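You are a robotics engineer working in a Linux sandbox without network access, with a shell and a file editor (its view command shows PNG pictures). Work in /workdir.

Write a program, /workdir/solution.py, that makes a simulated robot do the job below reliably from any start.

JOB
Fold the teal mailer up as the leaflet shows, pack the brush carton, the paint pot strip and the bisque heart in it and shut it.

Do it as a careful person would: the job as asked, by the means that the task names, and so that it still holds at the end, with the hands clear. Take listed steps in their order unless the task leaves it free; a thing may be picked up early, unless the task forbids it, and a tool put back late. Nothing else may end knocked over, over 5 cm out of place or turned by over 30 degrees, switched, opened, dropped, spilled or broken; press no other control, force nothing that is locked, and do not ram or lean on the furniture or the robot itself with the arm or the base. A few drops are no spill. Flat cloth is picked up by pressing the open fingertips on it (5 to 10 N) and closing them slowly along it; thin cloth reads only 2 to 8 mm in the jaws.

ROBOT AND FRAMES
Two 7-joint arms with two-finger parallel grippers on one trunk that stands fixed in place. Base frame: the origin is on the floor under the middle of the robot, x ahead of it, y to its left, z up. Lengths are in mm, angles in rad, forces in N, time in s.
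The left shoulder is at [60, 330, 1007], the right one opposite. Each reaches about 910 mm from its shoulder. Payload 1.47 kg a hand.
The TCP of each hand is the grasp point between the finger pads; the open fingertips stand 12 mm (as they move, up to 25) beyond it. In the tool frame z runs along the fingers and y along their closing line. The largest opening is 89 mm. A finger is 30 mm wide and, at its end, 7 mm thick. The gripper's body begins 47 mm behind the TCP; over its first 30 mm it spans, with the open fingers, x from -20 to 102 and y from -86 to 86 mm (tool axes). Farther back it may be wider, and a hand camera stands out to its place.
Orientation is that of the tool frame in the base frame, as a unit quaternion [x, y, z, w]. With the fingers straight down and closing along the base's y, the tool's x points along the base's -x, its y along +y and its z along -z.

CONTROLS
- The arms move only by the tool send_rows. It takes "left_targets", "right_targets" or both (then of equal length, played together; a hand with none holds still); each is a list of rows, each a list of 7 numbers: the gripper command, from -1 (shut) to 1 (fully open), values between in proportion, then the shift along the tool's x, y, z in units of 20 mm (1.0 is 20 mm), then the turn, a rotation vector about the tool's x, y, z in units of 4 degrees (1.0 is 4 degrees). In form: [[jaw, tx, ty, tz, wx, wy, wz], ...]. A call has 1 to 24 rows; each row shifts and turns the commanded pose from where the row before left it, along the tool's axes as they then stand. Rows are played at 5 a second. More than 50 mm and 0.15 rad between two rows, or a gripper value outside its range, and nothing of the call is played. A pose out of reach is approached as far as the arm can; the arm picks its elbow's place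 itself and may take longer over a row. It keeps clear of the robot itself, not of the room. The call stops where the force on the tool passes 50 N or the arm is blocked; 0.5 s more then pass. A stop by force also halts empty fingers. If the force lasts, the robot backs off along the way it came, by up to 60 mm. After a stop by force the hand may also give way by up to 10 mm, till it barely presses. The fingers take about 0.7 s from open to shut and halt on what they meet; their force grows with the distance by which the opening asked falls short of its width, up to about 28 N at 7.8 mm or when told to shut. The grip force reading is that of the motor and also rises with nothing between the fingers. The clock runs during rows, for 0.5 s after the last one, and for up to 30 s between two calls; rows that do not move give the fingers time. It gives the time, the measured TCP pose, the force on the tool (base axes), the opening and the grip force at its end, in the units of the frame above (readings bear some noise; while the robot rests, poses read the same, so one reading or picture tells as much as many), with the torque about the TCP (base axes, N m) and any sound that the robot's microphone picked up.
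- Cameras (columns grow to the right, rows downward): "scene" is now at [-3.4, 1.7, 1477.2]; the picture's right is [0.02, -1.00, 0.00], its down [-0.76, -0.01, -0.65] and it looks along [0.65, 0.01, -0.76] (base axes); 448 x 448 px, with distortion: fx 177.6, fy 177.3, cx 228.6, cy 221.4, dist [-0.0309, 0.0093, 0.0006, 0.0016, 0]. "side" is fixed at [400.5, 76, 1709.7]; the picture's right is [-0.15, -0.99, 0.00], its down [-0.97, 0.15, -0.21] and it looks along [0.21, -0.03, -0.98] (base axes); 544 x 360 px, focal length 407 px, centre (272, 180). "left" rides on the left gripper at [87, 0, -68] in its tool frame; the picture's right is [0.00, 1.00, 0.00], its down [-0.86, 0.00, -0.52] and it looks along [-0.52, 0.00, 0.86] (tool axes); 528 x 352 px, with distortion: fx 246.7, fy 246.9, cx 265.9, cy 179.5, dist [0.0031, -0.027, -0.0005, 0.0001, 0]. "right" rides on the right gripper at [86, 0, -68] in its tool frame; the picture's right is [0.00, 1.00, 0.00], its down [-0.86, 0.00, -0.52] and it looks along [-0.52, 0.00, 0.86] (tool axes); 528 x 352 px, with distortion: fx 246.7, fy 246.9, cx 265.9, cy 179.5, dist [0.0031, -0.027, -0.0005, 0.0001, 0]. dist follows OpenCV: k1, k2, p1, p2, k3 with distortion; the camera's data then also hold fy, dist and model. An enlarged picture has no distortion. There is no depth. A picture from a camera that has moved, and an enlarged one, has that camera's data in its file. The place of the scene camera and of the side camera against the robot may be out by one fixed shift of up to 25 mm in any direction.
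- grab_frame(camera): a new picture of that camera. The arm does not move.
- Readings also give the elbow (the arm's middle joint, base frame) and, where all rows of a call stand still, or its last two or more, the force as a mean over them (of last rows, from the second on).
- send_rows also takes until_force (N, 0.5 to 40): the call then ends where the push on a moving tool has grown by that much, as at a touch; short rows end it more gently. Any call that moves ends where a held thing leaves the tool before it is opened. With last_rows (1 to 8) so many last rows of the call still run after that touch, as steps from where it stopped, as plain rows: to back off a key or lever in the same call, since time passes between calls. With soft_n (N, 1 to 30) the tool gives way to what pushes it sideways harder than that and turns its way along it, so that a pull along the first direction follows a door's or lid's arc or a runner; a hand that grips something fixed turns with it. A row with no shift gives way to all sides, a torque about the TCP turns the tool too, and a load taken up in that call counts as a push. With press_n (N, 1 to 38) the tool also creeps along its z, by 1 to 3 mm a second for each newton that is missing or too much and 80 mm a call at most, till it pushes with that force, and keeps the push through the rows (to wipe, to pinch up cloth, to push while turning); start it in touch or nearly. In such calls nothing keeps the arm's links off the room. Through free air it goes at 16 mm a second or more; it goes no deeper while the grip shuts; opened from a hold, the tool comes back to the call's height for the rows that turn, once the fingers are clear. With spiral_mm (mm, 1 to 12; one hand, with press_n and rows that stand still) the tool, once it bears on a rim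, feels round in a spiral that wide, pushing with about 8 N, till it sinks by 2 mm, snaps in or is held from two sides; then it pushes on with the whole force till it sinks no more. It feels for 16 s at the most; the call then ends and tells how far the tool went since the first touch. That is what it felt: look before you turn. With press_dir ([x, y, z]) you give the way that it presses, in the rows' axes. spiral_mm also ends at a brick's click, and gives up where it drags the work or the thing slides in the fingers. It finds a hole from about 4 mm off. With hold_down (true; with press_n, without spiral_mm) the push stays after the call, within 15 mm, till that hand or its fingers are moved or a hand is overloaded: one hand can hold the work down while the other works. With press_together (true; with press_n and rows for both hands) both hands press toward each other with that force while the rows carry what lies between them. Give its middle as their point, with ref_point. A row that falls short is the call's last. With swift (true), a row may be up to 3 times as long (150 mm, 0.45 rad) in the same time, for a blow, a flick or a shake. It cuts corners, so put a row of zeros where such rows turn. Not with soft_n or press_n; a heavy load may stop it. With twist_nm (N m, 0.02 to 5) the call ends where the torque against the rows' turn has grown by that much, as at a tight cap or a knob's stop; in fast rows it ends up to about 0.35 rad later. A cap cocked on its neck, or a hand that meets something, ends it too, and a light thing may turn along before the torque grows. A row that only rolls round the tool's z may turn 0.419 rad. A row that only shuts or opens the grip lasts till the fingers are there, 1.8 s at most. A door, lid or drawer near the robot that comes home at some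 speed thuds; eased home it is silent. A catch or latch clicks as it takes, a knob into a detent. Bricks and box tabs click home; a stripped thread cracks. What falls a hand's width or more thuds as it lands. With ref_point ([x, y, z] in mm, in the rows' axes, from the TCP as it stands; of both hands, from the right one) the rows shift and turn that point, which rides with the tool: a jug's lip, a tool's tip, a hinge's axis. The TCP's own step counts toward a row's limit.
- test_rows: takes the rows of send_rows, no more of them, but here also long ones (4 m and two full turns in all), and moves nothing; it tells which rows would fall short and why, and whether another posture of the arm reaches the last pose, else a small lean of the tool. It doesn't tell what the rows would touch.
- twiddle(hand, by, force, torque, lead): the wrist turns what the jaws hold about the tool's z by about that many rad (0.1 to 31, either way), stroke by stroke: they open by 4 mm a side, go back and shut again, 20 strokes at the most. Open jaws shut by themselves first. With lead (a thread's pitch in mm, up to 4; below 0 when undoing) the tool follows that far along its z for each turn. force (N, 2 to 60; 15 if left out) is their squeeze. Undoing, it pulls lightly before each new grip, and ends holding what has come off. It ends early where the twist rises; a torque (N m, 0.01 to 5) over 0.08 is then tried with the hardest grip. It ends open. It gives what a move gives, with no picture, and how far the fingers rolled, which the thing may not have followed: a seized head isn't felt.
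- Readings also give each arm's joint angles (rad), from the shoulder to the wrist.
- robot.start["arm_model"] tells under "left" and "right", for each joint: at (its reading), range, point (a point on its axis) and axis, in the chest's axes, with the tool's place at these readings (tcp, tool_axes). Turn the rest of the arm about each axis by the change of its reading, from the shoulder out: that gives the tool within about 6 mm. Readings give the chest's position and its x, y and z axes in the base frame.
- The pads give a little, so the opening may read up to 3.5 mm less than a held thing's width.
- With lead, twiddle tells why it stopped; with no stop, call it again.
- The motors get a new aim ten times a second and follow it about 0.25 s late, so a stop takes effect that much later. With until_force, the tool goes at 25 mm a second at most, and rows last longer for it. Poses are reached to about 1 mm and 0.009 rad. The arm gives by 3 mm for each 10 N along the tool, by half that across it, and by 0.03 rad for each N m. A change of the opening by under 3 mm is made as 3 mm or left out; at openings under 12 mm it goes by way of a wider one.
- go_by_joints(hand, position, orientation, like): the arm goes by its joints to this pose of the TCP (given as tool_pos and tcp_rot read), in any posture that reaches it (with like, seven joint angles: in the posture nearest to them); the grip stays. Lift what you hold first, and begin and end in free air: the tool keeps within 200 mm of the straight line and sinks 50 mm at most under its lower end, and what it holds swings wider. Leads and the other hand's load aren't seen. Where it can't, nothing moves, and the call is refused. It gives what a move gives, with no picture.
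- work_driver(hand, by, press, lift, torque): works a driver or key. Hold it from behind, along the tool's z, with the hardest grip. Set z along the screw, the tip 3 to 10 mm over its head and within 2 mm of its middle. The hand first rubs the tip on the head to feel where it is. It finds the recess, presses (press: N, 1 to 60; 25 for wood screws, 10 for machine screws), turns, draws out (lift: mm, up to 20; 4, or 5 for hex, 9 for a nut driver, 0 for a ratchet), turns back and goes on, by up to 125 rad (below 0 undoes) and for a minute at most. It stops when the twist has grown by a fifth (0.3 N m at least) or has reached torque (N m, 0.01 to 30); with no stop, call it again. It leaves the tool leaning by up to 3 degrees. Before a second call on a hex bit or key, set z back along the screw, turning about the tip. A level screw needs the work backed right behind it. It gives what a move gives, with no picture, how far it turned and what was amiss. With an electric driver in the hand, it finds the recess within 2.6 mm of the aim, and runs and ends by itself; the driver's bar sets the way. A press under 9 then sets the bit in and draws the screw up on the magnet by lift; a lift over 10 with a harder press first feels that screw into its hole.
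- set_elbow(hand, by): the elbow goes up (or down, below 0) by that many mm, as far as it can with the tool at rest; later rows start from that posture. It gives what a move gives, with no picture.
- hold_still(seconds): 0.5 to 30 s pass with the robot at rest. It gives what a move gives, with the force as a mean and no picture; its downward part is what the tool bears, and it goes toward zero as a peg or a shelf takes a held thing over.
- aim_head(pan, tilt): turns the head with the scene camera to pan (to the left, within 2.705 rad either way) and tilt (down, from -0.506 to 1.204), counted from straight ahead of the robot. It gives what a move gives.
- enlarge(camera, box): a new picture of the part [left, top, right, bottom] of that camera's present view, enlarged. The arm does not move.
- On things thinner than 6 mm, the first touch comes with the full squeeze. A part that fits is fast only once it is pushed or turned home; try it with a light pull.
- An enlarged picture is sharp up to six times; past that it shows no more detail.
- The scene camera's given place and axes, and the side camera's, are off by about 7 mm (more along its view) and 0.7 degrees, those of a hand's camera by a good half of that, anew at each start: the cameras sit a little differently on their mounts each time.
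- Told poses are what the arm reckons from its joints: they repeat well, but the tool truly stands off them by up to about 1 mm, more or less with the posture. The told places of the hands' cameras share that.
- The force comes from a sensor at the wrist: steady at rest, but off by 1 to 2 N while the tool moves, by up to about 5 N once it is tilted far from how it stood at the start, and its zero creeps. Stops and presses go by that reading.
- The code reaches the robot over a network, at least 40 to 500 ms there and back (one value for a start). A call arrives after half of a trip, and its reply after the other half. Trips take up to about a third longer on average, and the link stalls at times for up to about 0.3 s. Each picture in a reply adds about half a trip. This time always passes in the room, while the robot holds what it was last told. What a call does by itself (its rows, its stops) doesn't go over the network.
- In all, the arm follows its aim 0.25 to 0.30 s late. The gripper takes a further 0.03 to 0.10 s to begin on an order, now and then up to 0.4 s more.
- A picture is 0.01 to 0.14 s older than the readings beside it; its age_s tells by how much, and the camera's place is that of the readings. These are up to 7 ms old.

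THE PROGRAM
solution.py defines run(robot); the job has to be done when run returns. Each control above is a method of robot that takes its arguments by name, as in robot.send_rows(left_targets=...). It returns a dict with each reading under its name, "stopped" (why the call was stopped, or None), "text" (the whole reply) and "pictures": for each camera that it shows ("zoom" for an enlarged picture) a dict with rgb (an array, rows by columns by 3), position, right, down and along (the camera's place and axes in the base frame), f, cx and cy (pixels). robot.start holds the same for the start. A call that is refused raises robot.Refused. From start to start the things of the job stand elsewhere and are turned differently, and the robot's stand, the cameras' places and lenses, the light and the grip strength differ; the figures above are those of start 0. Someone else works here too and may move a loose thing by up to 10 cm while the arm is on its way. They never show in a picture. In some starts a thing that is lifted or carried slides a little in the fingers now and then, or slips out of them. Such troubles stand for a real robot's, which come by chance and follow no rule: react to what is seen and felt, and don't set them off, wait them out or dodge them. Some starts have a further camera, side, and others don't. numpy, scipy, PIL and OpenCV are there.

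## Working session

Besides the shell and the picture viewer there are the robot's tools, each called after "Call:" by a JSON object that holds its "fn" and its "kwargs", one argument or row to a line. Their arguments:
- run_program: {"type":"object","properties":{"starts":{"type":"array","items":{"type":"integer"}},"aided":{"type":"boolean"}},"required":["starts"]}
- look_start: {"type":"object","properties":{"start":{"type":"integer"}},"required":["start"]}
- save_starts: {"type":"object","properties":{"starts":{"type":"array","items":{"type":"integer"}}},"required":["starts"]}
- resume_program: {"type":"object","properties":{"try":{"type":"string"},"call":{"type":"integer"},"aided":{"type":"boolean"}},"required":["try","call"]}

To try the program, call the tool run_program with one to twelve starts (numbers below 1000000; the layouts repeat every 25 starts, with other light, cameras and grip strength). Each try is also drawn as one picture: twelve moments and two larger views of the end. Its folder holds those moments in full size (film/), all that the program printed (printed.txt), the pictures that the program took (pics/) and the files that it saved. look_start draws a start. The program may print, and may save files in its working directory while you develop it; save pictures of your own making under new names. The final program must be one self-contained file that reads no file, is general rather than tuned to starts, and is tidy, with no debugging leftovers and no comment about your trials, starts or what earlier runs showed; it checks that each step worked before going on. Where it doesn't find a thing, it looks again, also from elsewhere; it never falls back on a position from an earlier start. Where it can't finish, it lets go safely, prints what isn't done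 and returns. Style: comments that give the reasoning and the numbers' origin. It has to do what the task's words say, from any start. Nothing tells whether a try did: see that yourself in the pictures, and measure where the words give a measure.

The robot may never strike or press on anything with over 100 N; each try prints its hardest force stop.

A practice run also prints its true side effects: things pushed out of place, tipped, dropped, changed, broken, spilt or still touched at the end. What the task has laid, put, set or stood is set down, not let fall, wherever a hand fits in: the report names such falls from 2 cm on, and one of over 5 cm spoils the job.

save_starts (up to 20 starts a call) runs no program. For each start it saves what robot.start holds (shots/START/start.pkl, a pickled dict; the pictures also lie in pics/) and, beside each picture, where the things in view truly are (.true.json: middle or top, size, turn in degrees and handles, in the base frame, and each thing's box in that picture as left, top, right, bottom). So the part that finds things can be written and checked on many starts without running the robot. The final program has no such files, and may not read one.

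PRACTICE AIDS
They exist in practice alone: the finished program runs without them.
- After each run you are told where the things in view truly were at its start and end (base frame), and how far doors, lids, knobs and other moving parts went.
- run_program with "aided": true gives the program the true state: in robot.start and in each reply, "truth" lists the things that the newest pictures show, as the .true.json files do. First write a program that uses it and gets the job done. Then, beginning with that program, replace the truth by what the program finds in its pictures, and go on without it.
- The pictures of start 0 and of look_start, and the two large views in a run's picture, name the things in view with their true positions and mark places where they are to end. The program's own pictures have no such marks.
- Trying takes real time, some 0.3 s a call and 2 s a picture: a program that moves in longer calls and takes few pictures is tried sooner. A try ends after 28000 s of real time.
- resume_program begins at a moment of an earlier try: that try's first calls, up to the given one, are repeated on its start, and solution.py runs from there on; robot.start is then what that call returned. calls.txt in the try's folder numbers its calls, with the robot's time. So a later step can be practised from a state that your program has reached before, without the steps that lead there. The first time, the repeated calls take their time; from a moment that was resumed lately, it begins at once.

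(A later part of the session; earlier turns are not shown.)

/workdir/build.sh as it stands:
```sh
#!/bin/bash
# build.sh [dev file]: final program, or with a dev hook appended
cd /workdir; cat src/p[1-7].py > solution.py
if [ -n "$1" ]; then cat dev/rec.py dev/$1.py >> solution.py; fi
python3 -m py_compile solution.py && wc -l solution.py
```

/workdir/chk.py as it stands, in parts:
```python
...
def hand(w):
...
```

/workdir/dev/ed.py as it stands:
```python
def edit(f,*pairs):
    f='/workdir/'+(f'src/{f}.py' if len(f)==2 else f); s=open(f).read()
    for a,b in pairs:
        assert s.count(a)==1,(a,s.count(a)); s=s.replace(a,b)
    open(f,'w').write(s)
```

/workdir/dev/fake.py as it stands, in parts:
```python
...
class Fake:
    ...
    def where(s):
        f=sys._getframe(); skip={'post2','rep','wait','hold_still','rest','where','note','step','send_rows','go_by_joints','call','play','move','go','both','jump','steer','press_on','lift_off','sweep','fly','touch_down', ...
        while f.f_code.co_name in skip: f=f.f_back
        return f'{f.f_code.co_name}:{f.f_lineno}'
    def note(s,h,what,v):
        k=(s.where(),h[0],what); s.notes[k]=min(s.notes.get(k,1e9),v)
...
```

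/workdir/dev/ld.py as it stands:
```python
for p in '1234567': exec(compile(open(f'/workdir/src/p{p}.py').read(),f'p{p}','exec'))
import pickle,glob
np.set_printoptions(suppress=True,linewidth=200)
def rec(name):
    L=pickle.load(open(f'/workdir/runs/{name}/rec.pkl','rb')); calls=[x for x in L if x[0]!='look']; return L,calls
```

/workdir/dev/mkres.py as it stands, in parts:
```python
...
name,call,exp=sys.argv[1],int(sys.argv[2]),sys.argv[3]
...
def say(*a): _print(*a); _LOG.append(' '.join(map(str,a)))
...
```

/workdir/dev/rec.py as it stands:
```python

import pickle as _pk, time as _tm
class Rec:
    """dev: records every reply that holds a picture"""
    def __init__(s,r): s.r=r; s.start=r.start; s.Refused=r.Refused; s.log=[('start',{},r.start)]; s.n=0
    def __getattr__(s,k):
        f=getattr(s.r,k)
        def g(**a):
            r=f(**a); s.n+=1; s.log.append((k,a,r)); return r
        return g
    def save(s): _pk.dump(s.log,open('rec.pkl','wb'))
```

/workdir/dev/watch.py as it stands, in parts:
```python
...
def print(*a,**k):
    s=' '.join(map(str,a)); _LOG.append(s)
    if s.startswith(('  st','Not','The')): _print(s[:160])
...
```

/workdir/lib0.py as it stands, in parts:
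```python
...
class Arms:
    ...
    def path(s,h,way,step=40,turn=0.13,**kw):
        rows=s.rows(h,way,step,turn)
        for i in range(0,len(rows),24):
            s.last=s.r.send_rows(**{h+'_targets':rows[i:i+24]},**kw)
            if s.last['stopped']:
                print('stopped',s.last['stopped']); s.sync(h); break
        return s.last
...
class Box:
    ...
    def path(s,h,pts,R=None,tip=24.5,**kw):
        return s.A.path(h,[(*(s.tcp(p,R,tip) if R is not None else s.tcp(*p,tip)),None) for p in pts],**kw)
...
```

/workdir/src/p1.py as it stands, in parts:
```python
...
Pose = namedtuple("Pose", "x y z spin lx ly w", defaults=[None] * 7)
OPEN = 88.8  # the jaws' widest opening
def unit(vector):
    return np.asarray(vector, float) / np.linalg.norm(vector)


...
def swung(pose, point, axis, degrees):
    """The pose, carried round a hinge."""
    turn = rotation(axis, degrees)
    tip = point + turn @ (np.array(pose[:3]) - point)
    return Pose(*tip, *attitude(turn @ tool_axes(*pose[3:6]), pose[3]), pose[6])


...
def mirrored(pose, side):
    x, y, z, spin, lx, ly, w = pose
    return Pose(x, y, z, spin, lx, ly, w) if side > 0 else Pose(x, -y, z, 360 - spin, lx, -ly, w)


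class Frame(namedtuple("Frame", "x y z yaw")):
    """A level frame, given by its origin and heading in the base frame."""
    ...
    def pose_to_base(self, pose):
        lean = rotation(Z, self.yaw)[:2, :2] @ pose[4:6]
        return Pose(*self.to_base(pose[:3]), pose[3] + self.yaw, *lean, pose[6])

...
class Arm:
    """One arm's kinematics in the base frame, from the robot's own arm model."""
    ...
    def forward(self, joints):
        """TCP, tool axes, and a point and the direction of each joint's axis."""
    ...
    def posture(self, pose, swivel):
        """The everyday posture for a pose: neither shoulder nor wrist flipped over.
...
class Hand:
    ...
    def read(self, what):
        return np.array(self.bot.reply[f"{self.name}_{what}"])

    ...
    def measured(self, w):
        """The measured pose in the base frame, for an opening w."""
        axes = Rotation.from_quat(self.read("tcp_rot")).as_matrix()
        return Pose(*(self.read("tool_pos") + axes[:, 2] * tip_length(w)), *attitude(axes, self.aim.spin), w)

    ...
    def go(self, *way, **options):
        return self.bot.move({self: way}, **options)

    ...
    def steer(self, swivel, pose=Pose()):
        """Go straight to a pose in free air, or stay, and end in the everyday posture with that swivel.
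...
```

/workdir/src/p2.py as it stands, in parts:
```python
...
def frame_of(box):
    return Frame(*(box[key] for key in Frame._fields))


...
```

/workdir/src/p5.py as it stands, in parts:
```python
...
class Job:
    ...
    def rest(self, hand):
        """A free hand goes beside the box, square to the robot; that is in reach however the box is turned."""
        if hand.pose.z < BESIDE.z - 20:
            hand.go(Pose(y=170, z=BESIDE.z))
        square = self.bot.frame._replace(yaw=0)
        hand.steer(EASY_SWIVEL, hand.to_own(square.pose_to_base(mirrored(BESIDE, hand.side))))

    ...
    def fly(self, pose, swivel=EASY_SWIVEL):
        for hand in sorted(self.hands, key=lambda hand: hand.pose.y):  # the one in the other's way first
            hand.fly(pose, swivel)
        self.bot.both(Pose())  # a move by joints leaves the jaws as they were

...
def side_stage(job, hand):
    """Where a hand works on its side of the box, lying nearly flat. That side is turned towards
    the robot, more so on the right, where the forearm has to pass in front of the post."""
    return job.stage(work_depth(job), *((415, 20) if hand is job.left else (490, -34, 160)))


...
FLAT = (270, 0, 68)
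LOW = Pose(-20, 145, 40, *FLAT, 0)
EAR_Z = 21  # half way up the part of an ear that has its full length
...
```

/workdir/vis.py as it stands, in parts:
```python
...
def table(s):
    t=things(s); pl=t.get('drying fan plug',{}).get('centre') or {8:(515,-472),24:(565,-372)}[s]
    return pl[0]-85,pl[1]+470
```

```bash
cd /workdir && export OMP_NUM_THREADS=1; ls runs/056_start29/film runs/056_start29/pics | head -30 | tr '\n' ' '; python3 - <<'EOF'
exec(open('/workdir/dev/ld.py').read())
L,C=rec('056_start29')
for side,s,fr,sws in(('right',-1,Frame(568,206,750,-33.5),(0,10,20,30,40,50,60)),('left',1,Frame(570,135,750,20),(30,45,60,75))):
    A=Arm(C[0][2],side)
    for sw in sws:
        out=[]
        for p in(Pose(-72,135,21,*FLAT,0),Pose(85,109,21,*FLAT,0),Pose(44,54,21,*FLAT,0)):
            q=A.posture(fr.pose_to_base(mirrored(p,s)),sw)
            if q is None: out.append('none'); continue
            tcp,tool,P,ax=A.forward(q)
            out.append(f"wr{np.round(P[5]).tolist()} ax6{np.round(ax[5],2).tolist()} el{np.round(P[3]).tolist()}")
        print(side,sw,out[1],'|',out[2][:50])
EOF
```

```text
runs/056_start29/film: 00_0s.png 01_42s.png 02_85s.png 03_126s.png 04_186s.png 05_259s.png 06_358s.png 07_491s.png 08_676s.png 09_793s.png 10_927s.png 11_1049s.png  runs/056_start29/pics: 000_left.json 000_left.png 000_right.json 000_right.png 000_scene.json 000_scene.png 000_side.json 000_side.png 002_scene.json 002_scene.png 006_left.json 006_left.png 007_right.json 007_right.png 011_left.json right 0 wr[431.0, -169.0, 803.0] ax6[-0.85, 0.52, -0.09] el[310.0, -222.0, 1128.0] | wr[428.0, -102.0, 803.0] ax6[-0.85, 0.51, -0.11] e
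right 10 wr[421.0, -163.0, 802.0] ax6[-0.82, 0.57, 0.04] el[322.0, -254.0, 1127.0] | wr[418.0, -95.0, 802.0] ax6[-0.82, 0.56, 0.04] el[
right 20 wr[411.0, -156.0, 804.0] ax6[-0.77, 0.6, 0.19] el[332.0, -286.0, 1120.0] | wr[407.0, -87.0, 804.0] ax6[-0.77, 0.61, 0.2] el[3
right 30 wr[402.0, -148.0, 807.0] ax6[-0.7, 0.63, 0.34] el[339.0, -316.0, 1109.0] | wr[397.0, -79.0, 808.0] ax6[-0.69, 0.63, 0.36] el[
right 40 wr[393.0, -139.0, 813.0] ax6[-0.59, 0.63, 0.5] el[345.0, -346.0, 1093.0] | wr[387.0, -69.0, 814.0] ax6[-0.57, 0.63, 0.52] el[
right 50 wr[384.0, -129.0, 822.0] ax6[-0.45, 0.61, 0.65] el[347.0, -372.0, 1073.0] | wr[379.0, -59.0, 824.0] ax6[-0.43, 0.61, 0.67] el[
right 60 wr[378.0, -119.0, 835.0] ax6[-0.27, 0.56, 0.78] el[347.0, -395.0, 1050.0] | wr[374.0, -49.0, 837.0] ax6[-0.25, 0.55, 0.8] el[3
left 30 wr[490.0, 466.0, 928.0] ax6[-0.82, -0.05, -0.57] el[238.0, 506.0, 1169.0] | wr[478.0, 401.0, 933.0] ax6[-0.87, -0.11, -0.48] e
left 45 wr[480.0, 466.0, 920.0] ax6[-0.73, 0.03, -0.68] el[214.0, 552.0, 1132.0] | wr[470.0, 400.0, 927.0] ax6[-0.81, -0.04, -0.58] e
left 60 wr[467.0, 468.0, 904.0] ax6[-0.54, 0.16, -0.83] el[188.0, 589.0, 1080.0] | wr[454.0, 401.0, 913.0] ax6[-0.64, 0.1, -0.76] el[
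left 75 wr[456.0, 475.0, 879.0] ax6[-0.22, 0.32, -0.92] el[161.0, 610.0, 1014.0] | wr[436.0, 409.0, 878.0] ax6[-0.2, 0.33, -0.92] el[
```

```bash
cd /workdir && export OMP_NUM_THREADS=1; cat > dev/e3.py <<'EOF'
def exp(job):
    l,r=job.hands; l.aim=l.measured(0); r.aim=r.measured(0)
    job.bot.frame=frame_of(job.box)
    l.go(Pose(w=30)); l.go(Pose(y=60,z=115),Pose(-65,150,130)); job.rest(l)
    job.bot.frame=job.table.frame
    l.fly(Pose(400,330,250,270,0,20,0)); l.steer(35,Pose(400,300,120,270,0,45,0)); l.go(Pose(420,250,30,270,0,70,OPEN))
    say(l.true_pose)
    ims=[job.bot.call('grab_frame',camera='left')]
    job.bot.call('enlarge',camera='left',box=[110,0,420,206])
EOF
python3 dev/mkres.py 056_start29 233 dev/e3.py
```

```text
ok 284035
```

Call:
{"fn": "resume_program", "kwargs": {
  "try": "runs/056_start29",
  "call": 233
}}

```text
start 29: the program ran to its end; ended at 423 s after 12 calls; force stops 0; side effects: none; picture: runs/057_start29/film.png
truly, at the start (base frame, mm): teal mailer middle [564.0, 56.0, 751.0], turned -118.0 degrees; brush carton middle [616.0, -172.0, 758.0], turned 162.0 degrees; teal mailer inside top [567.0, 54.0, 753.0], turned -118.0 degrees; paint pot strip middle [517.0, 312.0, 758.0], turned 26.0 degrees; bisque heart middle [733.0, -194.0, 758.0], turned -64.0 degrees; teal mailer right inner wall middle [482.0, -99.0, 751.0], turned to -0.0 degrees (shut 90.0, open 0.0); drying fan plug middle [515.0, -372.0, 865.0], turned 0.0 degrees; teal mailer right wall top middle [497.0, -71.0, 751.0], turned to -0.0 degrees (shut 90.0, open 0.0); teal mailer right outer wall middle [511.0, -43.0, 751.0], turned to -0.0 degrees (shut 90.0, open 0.0); teal mailer right front ear middle [453.0, 2.0, 751.0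], turned to -0.0 degrees (shut 90.0, open 0.0); teal mailer right back ear middle [581.0, -66.0, 751.0], turned to 0.0 degrees (shut 90.0, open 0.0); teal mailer left front ear middle [546.0, 178.0, 751.0], turned to -0.0 degrees (shut 90.0, open 0.0); teal mailer right lid wing middle [650.0, -94.0, 751.0], turned to 0.0 degrees (shut 90.0, open 0.0); teal mailer front wall middle [498.0, 90.0, 751.0], turned to 0.0 degrees (shut 90.0, open 0.0); teal mailer back wall middle [629.0, 22.0, 751.0], turned to -0.0 degrees (shut 90.0, open 0.0); teal mailer left outer wall middle [616.0, 155.0, 751.0], turned to -0.0 degrees (shut 90.0, open 0.0)
truly, at the end (base frame, mm): teal mailer middle [569.0, 207.0, 751.0], turned -124.0 degrees; brush carton middle [616.0, -172.0, 758.0], turned 162.0 degrees; teal mailer inside top [572.0, 205.0, 753.0], turned -124.0 degrees; paint pot strip middle [796.0, 312.0, 758.0], turned -90.0 degrees; bisque heart middle [733.0, -194.0, 758.0], turned -64.0 degrees; teal mailer right back ear middle [559.0, 94.0, 777.0], turned to -12.6 degrees (shut 90.0, open 0.0); teal mailer right lid wing middle [574.0, 92.0, 849.0], turned to 0.1 degrees (shut 90.0, open 0.0); teal mailer right wall top middle [488.0, 88.0, 752.0], turned to -0.0 degrees (shut 90.0, open 0.0); teal mailer right outer wall middle [506.0, 114.0, 752.0], turned to 0.6 degrees (shut 90.0, open 0.0); teal mailer right inner wall middle [471.0, 62.0, 752.0], turned to -0.0 degrees (shut 90.0, open 0.0); teal mailer front wall middle [527.0, 236.0, 779.0], turned to 79.5 degrees (shut 90.0, open 0.0); teal mailer right front ear middle [499.0, 160.0, 782.0], turned to 93.9 degrees (shut 90.0, open 0.0); teal mailer back wall middle [611.0, 179.0, 780.0], turned to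 78.4 degrees (shut 90.0, open 0.0); teal mailer lid middle [626.0, 169.0, 850.0], turned to -4.5 degrees (shut 90.0, open 0.0); teal mailer left front ear middle [587.0, 290.0, 782.0], turned to 93.9 degrees (shut 90.0, open 0.0); teal mailer tuck flap middle [642.0, 158.0, 915.0], turned to -1.2 degrees (shut 90.0, open 0.0)
truly, parts that move: teal mailer right inner wall turns from 90 (shut) to 0 (open) degrees: -0 at the start, -0 to -0 on the way, -0 at the end; teal mailer right wall top turns from 90 (shut) to 0 (open) degrees: -0 at the start, -0 to -0 on the way, -0 at the end; teal mailer right outer wall turns from 90 (shut) to 0 (open) degrees: -0 at the start, -0 to 0.9 on the way, 0.6 at the end; teal mailer right front ear turns from 90 (shut) to 0 (open) degrees: -0 at the start, -3.4 to 167 on the way, 93.9 at the end; teal mailer right back ear turns from 90 (shut) to 0 (open) degrees: 0 at the start, -27.9 to 0 on the way, -12.6 at the end; teal mailer left front ear turns from 90 (shut) to 0 (open) degrees: -0 at the start, -3.4 to 167.2 on the way, 93.9 at the end; teal mailer right lid wing turns from 90 (shut) to 0 (open) degrees: 0 at the start, 0 to 0.1 on the way, 0.1 at the end; teal mailer front wall turns from 90 (shut) to 0 (open) degrees: 0 at the start, -2.2 to 136.3 on the way, 79.5 at the end
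Pose(x=np.float64(419.96166669831126), y=np.float64(249.69525459533523), z=np.float64(29.66429053438901), spin=np.float64(269.90112896411523), lx=np.float64(0.23289533010203717), ly=np.float64(69.89748758178646), w=88.7)
```

```bash
cd /workdir && ls runs/057_start29/pics/*.png runs/057_start29/film | tail -20 | tr '\n' ' '; python3 - <<'EOF'
import cv2,glob,numpy as np
z=sorted(glob.glob('/workdir/runs/057_start29/pics/*zoom*.png'))[-1]
a=cv2.imread(z); f=cv2.imread('/workdir/runs/057_start29/film.png'); print(a.shape,f.shape)
h=f.shape[0]; b=f[int(h*0.58):]; b=cv2.resize(b,(900,int(900*b.shape[0]/b.shape[1])))
a=cv2.resize(a,(int(a.shape[1]*400/a.shape[0]),400)); W=np.zeros((400+b.shape[0],900,3),np.uint8); W[:400,:a.shape[1]]=a; W[400:]=b
cv2.imwrite('/workdir/v/a.png',W)
EOF
```

```text
runs/057_start29/pics/273_scene.png runs/057_start29/pics/283_left.png runs/057_start29/pics/284_zoom.png  runs/057_start29/film: 00_0s.png 01_26s.png 02_49s.png 03_81s.png 04_106s.png 05_126s.png 06_164s.png 07_196s.png 08_244s.png 09_304s.png 10_357s.png 11_423s.png (354, 528, 3) (1000, 1280, 3)
```

View /workdir/v/a.png

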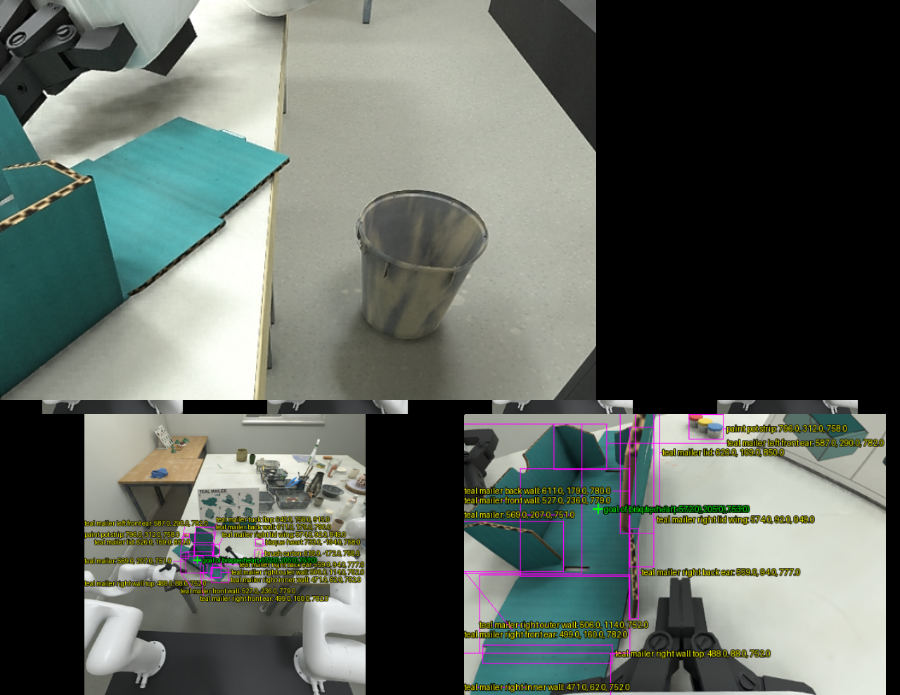

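```bash
cd /workdir && export OMP_NUM_THREADS=1; cat > dev/wrist.py <<'EOF'
def wrist_gap(A,q,edge,z,d,r):
    tcp,tool,P,ax=A.forward(np.array(q)); a=ax[5]; u=unit(np.cross(a,[0.3,0.2,1])); v=np.cross(a,u); t=np.linspace(0,2*np.pi,48)
    ring=np.outer(np.cos(t),u)*r+np.outer(np.sin(t),v)*r
    pts=np.vstack([P[5]+s*a+ring for s in np.linspace(-d,40,8)])
    dx=edge-pts[:,0]; dz=pts[:,2]-z
    return np.where((dx>0)&(dz>0),np.hypot(dx,dz),np.maximum(dx,dz)).min()
EOF
python3 - <<'EOF'
exec(open('/workdir/dev/ld.py').read()); exec(open('/workdir/dev/wrist.py').read())
L,C=rec('056_start29'); A=Arm(C[0][2],'right'); q=C[233][2]['right_joint angles']
M=[]
for d in(30,50,70,90):
    r=min(np.arange(15,70,.5),key=lambda r:abs(wrist_gap(A,q,430,750,d,r))); M.append((d,r))
print(M)
for fr in(Frame(570,206,750,-34),Frame(558,206,750,-34)):
  for sw in(10,30,35,45,55,65):
    out=[]
    for p in(Pose(85,109,21,*FLAT,0),Pose(44,54,21,*FLAT,0),Pose(-10,50,21,*FLAT,0),Pose(-72,135,21,*FLAT,0)):
        q=A.posture(fr.pose_to_base(mirrored(p,-1)),sw)
        out.append('none' if q is None else str([round(wrist_gap(A,q,430,750,*m)) for m in M])+f" near{np.linalg.norm((A.forward(q)[2][5]-A.shoulder)[:2]):.0f}")
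    print(fr.x,sw,*out)
import glob,os
for n in sorted(os.listdir('runs')):
    if not n.startswith('056'): continue
    L,C=rec(n); edge=480 if n[-2:] in('44','45') else 430; o=[]
    for side in('left','right'):
        A=Arm(C[0][2],side)
        g=[(round(min(wrist_gap(A,r[f'{side}_joint angles'],edge,750,*m) for m in M)),i) for i,(k,a,r) in enumerate(C) if f'{side}_joint angles' in r]
        o.append(sorted(g)[:1]+[x for x in sorted(g) if x[1]>330][:1])
    print(n,o)
EOF
grep -n "NEAR\|POST" dev/fake.py
```

```text
[(30, np.float64(67.5)), (50, np.float64(47.5)), (70, np.float64(34.5)), (90, np.float64(26.0))]
570 10 [-16, 2, 14, 22] near397 [-15, 3, 15, 22] near428 [10, 11, 12, 18] near413 [106, 102, 94, 84] near317
570 30 [-2, -2, 1, 2] near387 [-2, -1, 0, 1] near421 [33, 30, 23, 13] near410 [122, 120, 114, 106] near318
570 35 [1, 2, -1, -2] near385 [6, 3, 0, -3] near420 [38, 36, 28, 19] near410 [126, 125, 120, 113] near319
570 45 [14, 11, 5, -3] near382 [18, 15, 8, -1] near419 [49, 47, 40, 32] near412 [133, 134, 131, 127] near322
570 55 [29, 25, 17, 6] near381 [33, 28, 20, 10] near420 [59, 58, 53, 48] near414 [139, 143, 143, 141] near326
570 65 [45, 39, 31, 22] near383 [47, 42, 35, 27] near424 [70, 69, 67, 65] near418 [145, 152, 156, 157] near330
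558 10 [-10, 2, 13, 20] near385 [-10, 2, 14, 21] near417 [21, 20, 17, 17] near404 [117, 113, 105, 95] near309
558 30 [4, 3, 1, 1] near376 [7, 6, 3, 0] near411 [43, 41, 33, 24] near402 [133, 132, 126, 117] near311
558 35 [10, 8, 3, -2] near374 [14, 11, 5, -1] near410 [48, 46, 39, 29] near402 [137, 136, 131, 124] near312
558 45 [22, 19, 12, 2] near372 [26, 23, 16, 5] near410 [58, 57, 51, 43] near404 [143, 145, 143, 138] near315
558 55 [36, 32, 25, 15] near371 [39, 35, 28, 19] near411 [68, 67, 64, 59] near407 [150, 154, 155, 153] near319
558 65 [50, 46, 39, 33] near373 [52, 48, 42, 37] near415 [77, 78, 77, 76] near410 [156, 163, 167, 168] near324
056_start26 [[(43, 93), (157, 525)], [(-2, 240), (131, 554)]]
056_start29 [[(45, 89), (93, 346)], [(-4, 269), (127, 546)]]
056_start31 [[(45, 97), (158, 486)], [(-3, 240), (125, 523)]]
056_start34 [[(44, 88), (157, 485)], [(-4, 236), (130, 515)]]
056_start36 [[(44, 94), (159, 458)], [(-3, 245), (127, 495)]]
056_start38 [[(45, 79), (158, 452)], [(-3, 233), (128, 486)]]
056_start39 [[(44, 101), (86, 361)], [(-3, 282), (128, 526)]]
056_start40 [[(44, 86), (92, 343)], [(-4, 265), (123, 515)]]
056_start41 [[(44, 109), (137, 331)], [(-2, 251), (121, 553)]]
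056_start42 [[(44, 79), (94, 335)], [(-3, 257), (125, 506)]]
056_start44 [[(42, 95), (157, 483)], [(0, 236), (128, 513)]]
056_start45 [[(44, 68), (156, 509)], [(0, 209), (124, 544)]]
42:        if np.linalg.norm(P[5]-P[0])<270: s.note(h,'NEAR',np.linalg.norm(P[5]-P[0]))
45:        if d<25: s.note(h,'POST',d)
48:        if d<25: s.note(h,'ARMPOST',d)
```

```bash
cd /workdir && export OMP_NUM_THREADS=1 OPENBLAS_NUM_THREADS=1; sed -n 30,52p dev/fake.py | cut -c1-220; python3 - <<'EOF'
import sys; sys.path.insert(0,'/workdir/dev')
from ed import edit
edit('p5',("        hand.steer(60 if hand is job.left else 30, LOW._replace(y=170, z=100))\n",
"        hand.steer(60, LOW._replace(y=170, z=100))  # with the elbow less far out, the wrist would graze the table\n"))
EOF
```

```text
        while f.f_code.co_name in skip: f=f.f_back
        return f'{f.f_code.co_name}:{f.f_lineno}'
    def note(s,h,what,v):
        k=(s.where(),h[0],what); s.notes[k]=min(s.notes.get(k,1e9),v)
    def pts(s,h): return np.vstack(list(chk.hand(s.w[h]).values()))@s.R[h].T+s.p[h]
    def step(s,h):
        a=s.arm[h]; j=s.j[h]; t,_,P,AX=a.forward(j); e=np.linalg.norm(t-s.p[h])
        if e>8: s.note(h,'UNREACH',-e)
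        m=np.minimum(j-a.low,a.high-j)
        for i in range(7):
            if m[i]<0.2: s.note(h,f'J{i+1}',m[i])
        if j[3]<0.65: s.note(h,'J4straight',j[3])
        if np.linalg.norm(P[5]-P[0])<270: s.note(h,'NEAR',np.linalg.norm(P[5]-P[0]))
        Q=s.pts(h); lo=np.array([s.edge+33,s.yc-455,750]); hi=np.array([s.edge+137,s.yc-400,922])
        d=np.linalg.norm(np.maximum(np.maximum(lo-Q,Q-hi),0),axis=1).min()
        if d<25: s.note(h,'POST',d)
        knee=P[5]+AX[4]*((P[3]-P[5])@AX[4]); A=np.vstack([np.linspace(P[3],knee,4),np.linspace(knee,P[5],16)]); rad=np.r_[[70]*4,np.interp(np.linspace(0,1,16),(0,0.5,0.6,1),(66,66,58,55))]
        d=(np.linalg.norm(np.maximum(np.maximum(lo-A,A-hi),0),axis=1)-rad).min()
        if d<25: s.note(h,'ARMPOST',d)
        on=(Q[:,0]>s.edge)&(Q[:,1]<s.yc+320)
        if on.any() and Q[on,2].min()<749: s.note(h,'TABLE',Q[on,2].min()-750) if Q[on,2].min()<747 else None
        o='left' if h=='right' else 'right'
        if np.linalg.norm(s.p[h]-s.p[o])<330:
```

```bash
cd /workdir && export OMP_NUM_THREADS=1 OPENBLAS_NUM_THREADS=1; python3 - <<'EOF'
s=open('dev/fake.py').read()
s=s.replace("        on=(Q[:,0]>s.edge)","""        if P[5][2]<900:
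            g=min(wrist_gap(a,j,s.edge,750,*m) for m in((30,67.5),(70,34.5),(90,26)))
            if g<20: s.note(h,'WRIST',g)
        on=(Q[:,0]>s.edge)""")
s=open('dev/wrist.py').read()+s
open('dev/fake.py','w').write(s)
EOF
./build.sh; (TO=400 python3 dev/t_fake.py 1 3 4 > /tmp/a.txt 2>&1 &  TO=400 python3 dev/t_fake.py 2 19 18 11 > /tmp/b.txt 2>&1; wait); cat /tmp/a.txt /tmp/b.txt | grep -v '^[0-9]* E.*box *$' | cut -c1-420
```

```text
2038 solution.py
      take_box:318 r:NEAR=267 | fold_side_wall:465 r:NEAR=260 | raise_side_wall:426 r:NEAR=254 | raise_side_wall:428 r:NEAR=269
      lift_front_wall:277 l:J7=0.19 | fold_back_ear:396 r:ARMPOST=3 | fold_back_ear:397 r:ARMPOST=5 | fold_back_ear:398 r:ARMPOST=25 | fold_back_ear:400 r:ARMPOST=22 | fold_back_ear:401 r:ARMPOST=24 | fold_back_ear:405 r:ARMPOST=23 | fold_back_ear:406 r:ARMPOST=20 | take_box:319 r:NOPOSTURE=-5 | fetch:191 l:J7=0.16 | fetch:192 l:J7=0.16 | fetch:216 l:J7=0.20 | fetch:217 l:J7=0.19 | shut_lid:126 l:NOPOSTURE=0
      fold_back_ear:396 r:ARMPOST=6 | fold_back_ear:397 r:ARMPOST=8 | fold_back_ear:400 r:ARMPOST=22 | fold_back_ear:401 r:ARMPOST=24 | fold_back_ear:405 r:ARMPOST=23 | fold_back_ear:406 r:ARMPOST=21 | fetch:191 l:J7=0.18 | fetch:192 l:J7=0.18 | shut_lid:126 l:NOPOSTURE=0
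      fetch:191 l:J7=0.19 | fetch:192 l:J7=0.19 | fetch:207 l:J7=0.20 | fetch:212 l:J7=0.20 | fetch:216 l:J7=0.19
      
      take_box:318 r:NEAR=267 | fold_side_wall:465 r:NEAR=260 | raise_side_wall:426 r:NEAR=254 | raise_side_wall:428 r:NEAR=269
      take_box:318 r:NEAR=267 | fold_back_ear:396 r:ARMPOST=12 | fold_back_ear:397 r:ARMPOST=14 | fold_back_ear:400 r:ARMPOST=24 | fold_side_wall:465 r:NEAR=262 | raise_side_wall:426 r:NEAR=256
```

```bash
cd /workdir && export OMP_NUM_THREADS=1 OPENBLAS_NUM_THREADS=1; sed -i 's/(490, -34, 160)/(510, -34, 160)/; s/hand.steer(60, LOW._replace/hand.steer(57, LOW._replace/' src/p5.py; ./build.sh; (TO=400 python3 dev/t_fake.py 1 3 4 16 > /tmp/a.txt 2>&1 &  TO=400 python3 dev/t_fake.py 2 18 11 > /tmp/b.txt 2>&1; wait); cat /tmp/a.txt /tmp/b.txt | sed -E 's/fetch:[0-9]+ .:J7=[0-9.]+ \|?//g' | cut -c1-330
```

```text
2038 solution.py
1 E430.0 yc-2.0 t=764 cpu=16 carton:r0/0>(246,-238) carton:r90/12>box strip:l180/12>(126,266) strip:l270/12>box heart:r0/12>box 
      take_box:318 r:NEAR=267 | fold_back_ear:396 r:WRIST=16 | fold_back_ear:402 r:WRIST=20 | fold_side_wall:465 r:NEAR=260 | raise_side_wall:426 r:NEAR=254 | raise_side_wall:428 r:NEAR=269
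3 E430.0 yc148.0 t=748 cpu=15 strip:l270/-12>(366,212) carton:r270/12>box strip:l90/12>box heart:r315/24>(126,-124) heart:l0/12>box 
      lift_front_wall:277 l:J7=0.19 | fold_back_ear:396 r:ARMPOST=12 r:WRIST=16 | fold_back_ear:397 r:ARMPOST=16 | fold_side_wall:475 r:UNREACH=-143 r:J4straight=0.50 | latch_side_wall:447 r:J4straight=0.62 | latch_side_wall:448 r:UNREACH=-19 r:J4straight=0.50 | latch_side_wall:450 r:UNREACH=-14 r:J4straight=0.50 | fold_side_wal
4 E430.0 yc98.0 t=735 cpu=14 strip:l90/-12>(366,214) carton:r270/12>box strip:l270/12>box heart:r0/12>box 
      fold_back_ear:396 r:ARMPOST=13 r:WRIST=16 | fold_back_ear:397 r:ARMPOST=17 | fold_back_ear:402 r:WRIST=19 | take_box:319 r:J7=0.18 |   shut_lid:126 l:NOPOSTURE=0
16 E430.0 yc148.0 t=782 cpu=17 strip:l90/-12>(366,212) heart:r0/0>(78,-292) carton:r180/24>(126,-124) carton:l270/12>box strip:l270/12>box heart:r0/12>box 
      lift_front_wall:277 l:J7=0.19 | fold_back_ear:396 r:ARMPOST=12 r:WRIST=16 | fold_back_ear:397 r:ARMPOST=16 | fold_back_ear:402 r:WRIST=20 | fold_side_wall:475 r:UNREACH=-143 r:J4straight=0.50 | latch_side_wall:447 r:J4straight=0.62 | latch_side_wall:448 r:UNREACH=-19 r:J4straight=0.50 | latch_side_wall:450 r:UNREACH=-15 r:
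2 E480.0 yc98.0 t=781 cpu=19 strip:l270/-12>(340,214) heart:r0/0>(52,-266) carton:r180/-12>(76,-122) carton:l90/12>box strip:l90/12>box heart:r0/12>box 
          fetch:216 l:J7=0.19
18 E430.0 yc-52.0 t=806 cpu=114 strip:l0/-12>(366,268) carton:r90/12>box strip:l0/-12>(294,268) strip:l90/12>box heart:r0/12>box 
      take_box:318 r:NEAR=267 | fold_back_ear:396 r:WRIST=16 | fold_back_ear:402 r:WRIST=20 | fold_side_wall:465 r:NEAR=260 | raise_side_wall:426 r:NEAR=254 | raise_side_wall:428 r:NEAR=269
11 E430.0 yc48.0 t=727 cpu=14 strip:l90/-12>(366,216) carton:r90/12>box strip:l270/12>box heart:r90/12>box 
      take_box:318 r:NEAR=267 | fold_back_ear:396 r:ARMPOST=16 r:WRIST=16 | fold_back_ear:397 r:ARMPOST=20 | fold_back_ear:402 r:WRIST=19 | raise_side_wall:426 r:NEAR=267
```

```bash
cd /workdir && export OMP_NUM_THREADS=1 OPENBLAS_NUM_THREADS=1; python3 - <<'EOF'
import sys; sys.path.insert(0,'/workdir/dev')
from ed import edit
edit('p5',("(510, -34, 160)","(490, -34, 160)"),("hand.steer(57, LOW._replace","hand.steer(58, LOW._replace"),
('''    hand.go(Pose(0, 140, 24), Pose(80, 134, EAR_Z), Pose(85, 109))
    hand.go(Pose(55, 109), Pose(32, 111), step=8)  # far out on the ear, or it wedges against the side wall
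''','''    # Behind the ear the hand is turned by 10 degrees, which keeps the forearm 4 cm further from the post.
    hand.go(Pose(0, 140, 24), swung(Pose(80, 134, EAR_Z, *FLAT, 0), (80, 134, 0), Z, 10), Pose(85, 109))
    hand.go(Pose(55, 109), Pose(32, 111, EAR_Z, *FLAT), step=8)  # far out on the ear, or it wedges on the side wall
'''))
EOF
./build.sh; (TO=400 python3 dev/t_fake.py 1 3 4 > /tmp/a.txt 2>&1 &  TO=400 python3 dev/t_fake.py 2 16 11 > /tmp/b.txt 2>&1; wait); cat /tmp/a.txt /tmp/b.txt | grep -v '^[0-9]* E.*box *$' | sed -E 's/fetch:[0-9]+ .:J7=[0-9.]+ \|?//g' | cut -c1-400
```

```text
2039 solution.py
      take_box:318 r:NEAR=267 | fold_side_wall:466 r:NEAR=260 | raise_side_wall:427 r:NEAR=254 | raise_side_wall:429 r:NEAR=269
      lift_front_wall:277 l:J7=0.19 | fold_back_ear:397 r:ARMPOST=24 | fold_back_ear:401 r:ARMPOST=24 | fold_back_ear:407 r:ARMPOST=22 | take_box:319 r:NOPOSTURE=-5 |     shut_lid:126 l:NOPOSTURE=0
      fold_back_ear:397 r:ARMPOST=25 | fold_back_ear:401 r:ARMPOST=24 | fold_back_ear:407 r:ARMPOST=24 |   shut_lid:126 l:NOPOSTURE=0
          fetch:216 l:J7=0.19
      lift_front_wall:277 l:J7=0.19 | fold_back_ear:397 r:ARMPOST=24 | fold_back_ear:401 r:ARMPOST=24 | fold_back_ear:407 r:ARMPOST=22 | take_box:319 r:NOPOSTURE=-5 | look_in_box:298 r:J4straight=0.63 | shut_lid:126 l:NOPOSTURE=0
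      take_box:318 r:NEAR=267 | fold_side_wall:466 r:NEAR=262 | raise_side_wall:427 r:NEAR=256
```

```bash
cd /workdir && export OMP_NUM_THREADS=1; cat > dev/summ.py <<'EOF'
import sys,re,glob
exec(open('/workdir/dev/ld.py').read())
print('            find room liftB B liftF F lfe lbe rfe rbe rw lw carton strip heart lwing rwing lid | max force | final')
for d in sorted(glob.glob(f'/workdir/runs/{sys.argv[1]}*')):
    n=0; out=[]; last=None; marks=[]; fin=''
    for l in open(d+'/log.txt'):
        m=re.match(r'\s+\[(\d+) t=',l)
        if m: n=int(m[1]); fin=l
        elif not l.startswith(' '): marks.append(n)
        if 'STOP' in l and 'left the tool' not in l or 'starting' in l: out.append(l.strip()[:70])
    L,C=rec(d.split('/')[-1])
    F=sorted(((round(np.linalg.norm(r[f'{s}_force'])),i,s[0]) for i,(k,a,r) in enumerate(C) for s in('left','right') if f'{s}_force' in r),reverse=True)[0]
    print(d.split('/')[-1][4:],*np.diff(marks),'|',*F,'|',*re.findall(r' ([LT]=\S+|.wg=\S+)',fin),*out[:3])
EOF
python3 dev/summ.py 056
```

```text
            find room liftB B liftF F lfe lbe rfe rbe rw lw carton strip heart lwing rwing lid | max force | final
start26 21 0 84 11 19 17 29 14 43 14 39 60 67 53 27 40 37 62 | 31 97 r | L=96 T=88 lwg=95/94 rwg=86/89
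start29 21 0 80 11 19 17 28 14 41 45 38 59 31 26 61 39 37 59 | 31 123 l | L=102 T=88 lwg=96/94 rwg=86/89 [233] STOP stopped in row 5 (right hand): the arm was blocked; the com starting over, as stopped in row 5 (right hand): the arm was blocked; 
start31 21 0 88 11 18 17 28 14 41 14 38 58 60 26 27 39 37 59 | 32 101 r | L=96 T=86 lwg=97/95 rwg=87/89
start34 21 0 76 11 19 17 29 14 43 14 39 61 31 60 26 39 36 63 | 30 130 l | L=96 T=88 lwg=98/96 rwg=86/89
start36 21 0 85 11 19 17 29 14 43 14 39 59 32 26 26 38 36 62 | 30 98 r | L=96 T=88 lwg=95/94 rwg=87/89
start38 21 0 70 11 19 17 31 14 44 14 39 61 32 26 27 38 36 62 | 31 87 r | L=102 T=88 lwg=95/94 rwg=86/89
start39 21 0 92 11 19 17 27 14 42 46 39 60 31 26 26 39 37 60 | 31 105 r | L=96 T=88 lwg=96/94 rwg=87/89 [245] STOP stopped in row 5 (right hand): the arm was blocked; the com starting over, as stopped in row 5 (right hand): the arm was blocked; 
start40 21 0 77 11 18 17 28 14 41 45 39 59 31 26 26 38 36 59 | 31 104 r | L=96 T=88 lwg=96/93 rwg=87/89 [229] STOP stopped in row 5 (right hand): the arm was blocked; the com starting over, as stopped in row 5 (right hand): the arm was blocked; 
start41 21 24 73 11 18 16 29 14 40 14 37 56 59 53 27 39 36 60 | 31 110 r | L=114 T=86 lwg=96/95 rwg=86/89
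start42 21 0 70 11 18 17 28 14 41 45 38 59 32 26 27 38 36 59 | 30 83 r | L=96 T=88 lwg=95/94 rwg=88/89 [222] STOP stopped in row 5 (right hand): the arm was blocked; the com starting over, as stopped in row 5 (right hand): the arm was blocked; 
start44 21 0 83 11 18 17 28 14 42 14 38 61 32 27 53 38 37 61 | 32 96 r | L=91 T=108 lwg=96/96 rwg=87/89
start45 21 0 59 11 18 16 28 14 40 14 39 58 57 81 26 39 37 62 | 31 72 r | L=108 T=88 lwg=96/94 rwg=86/89
```

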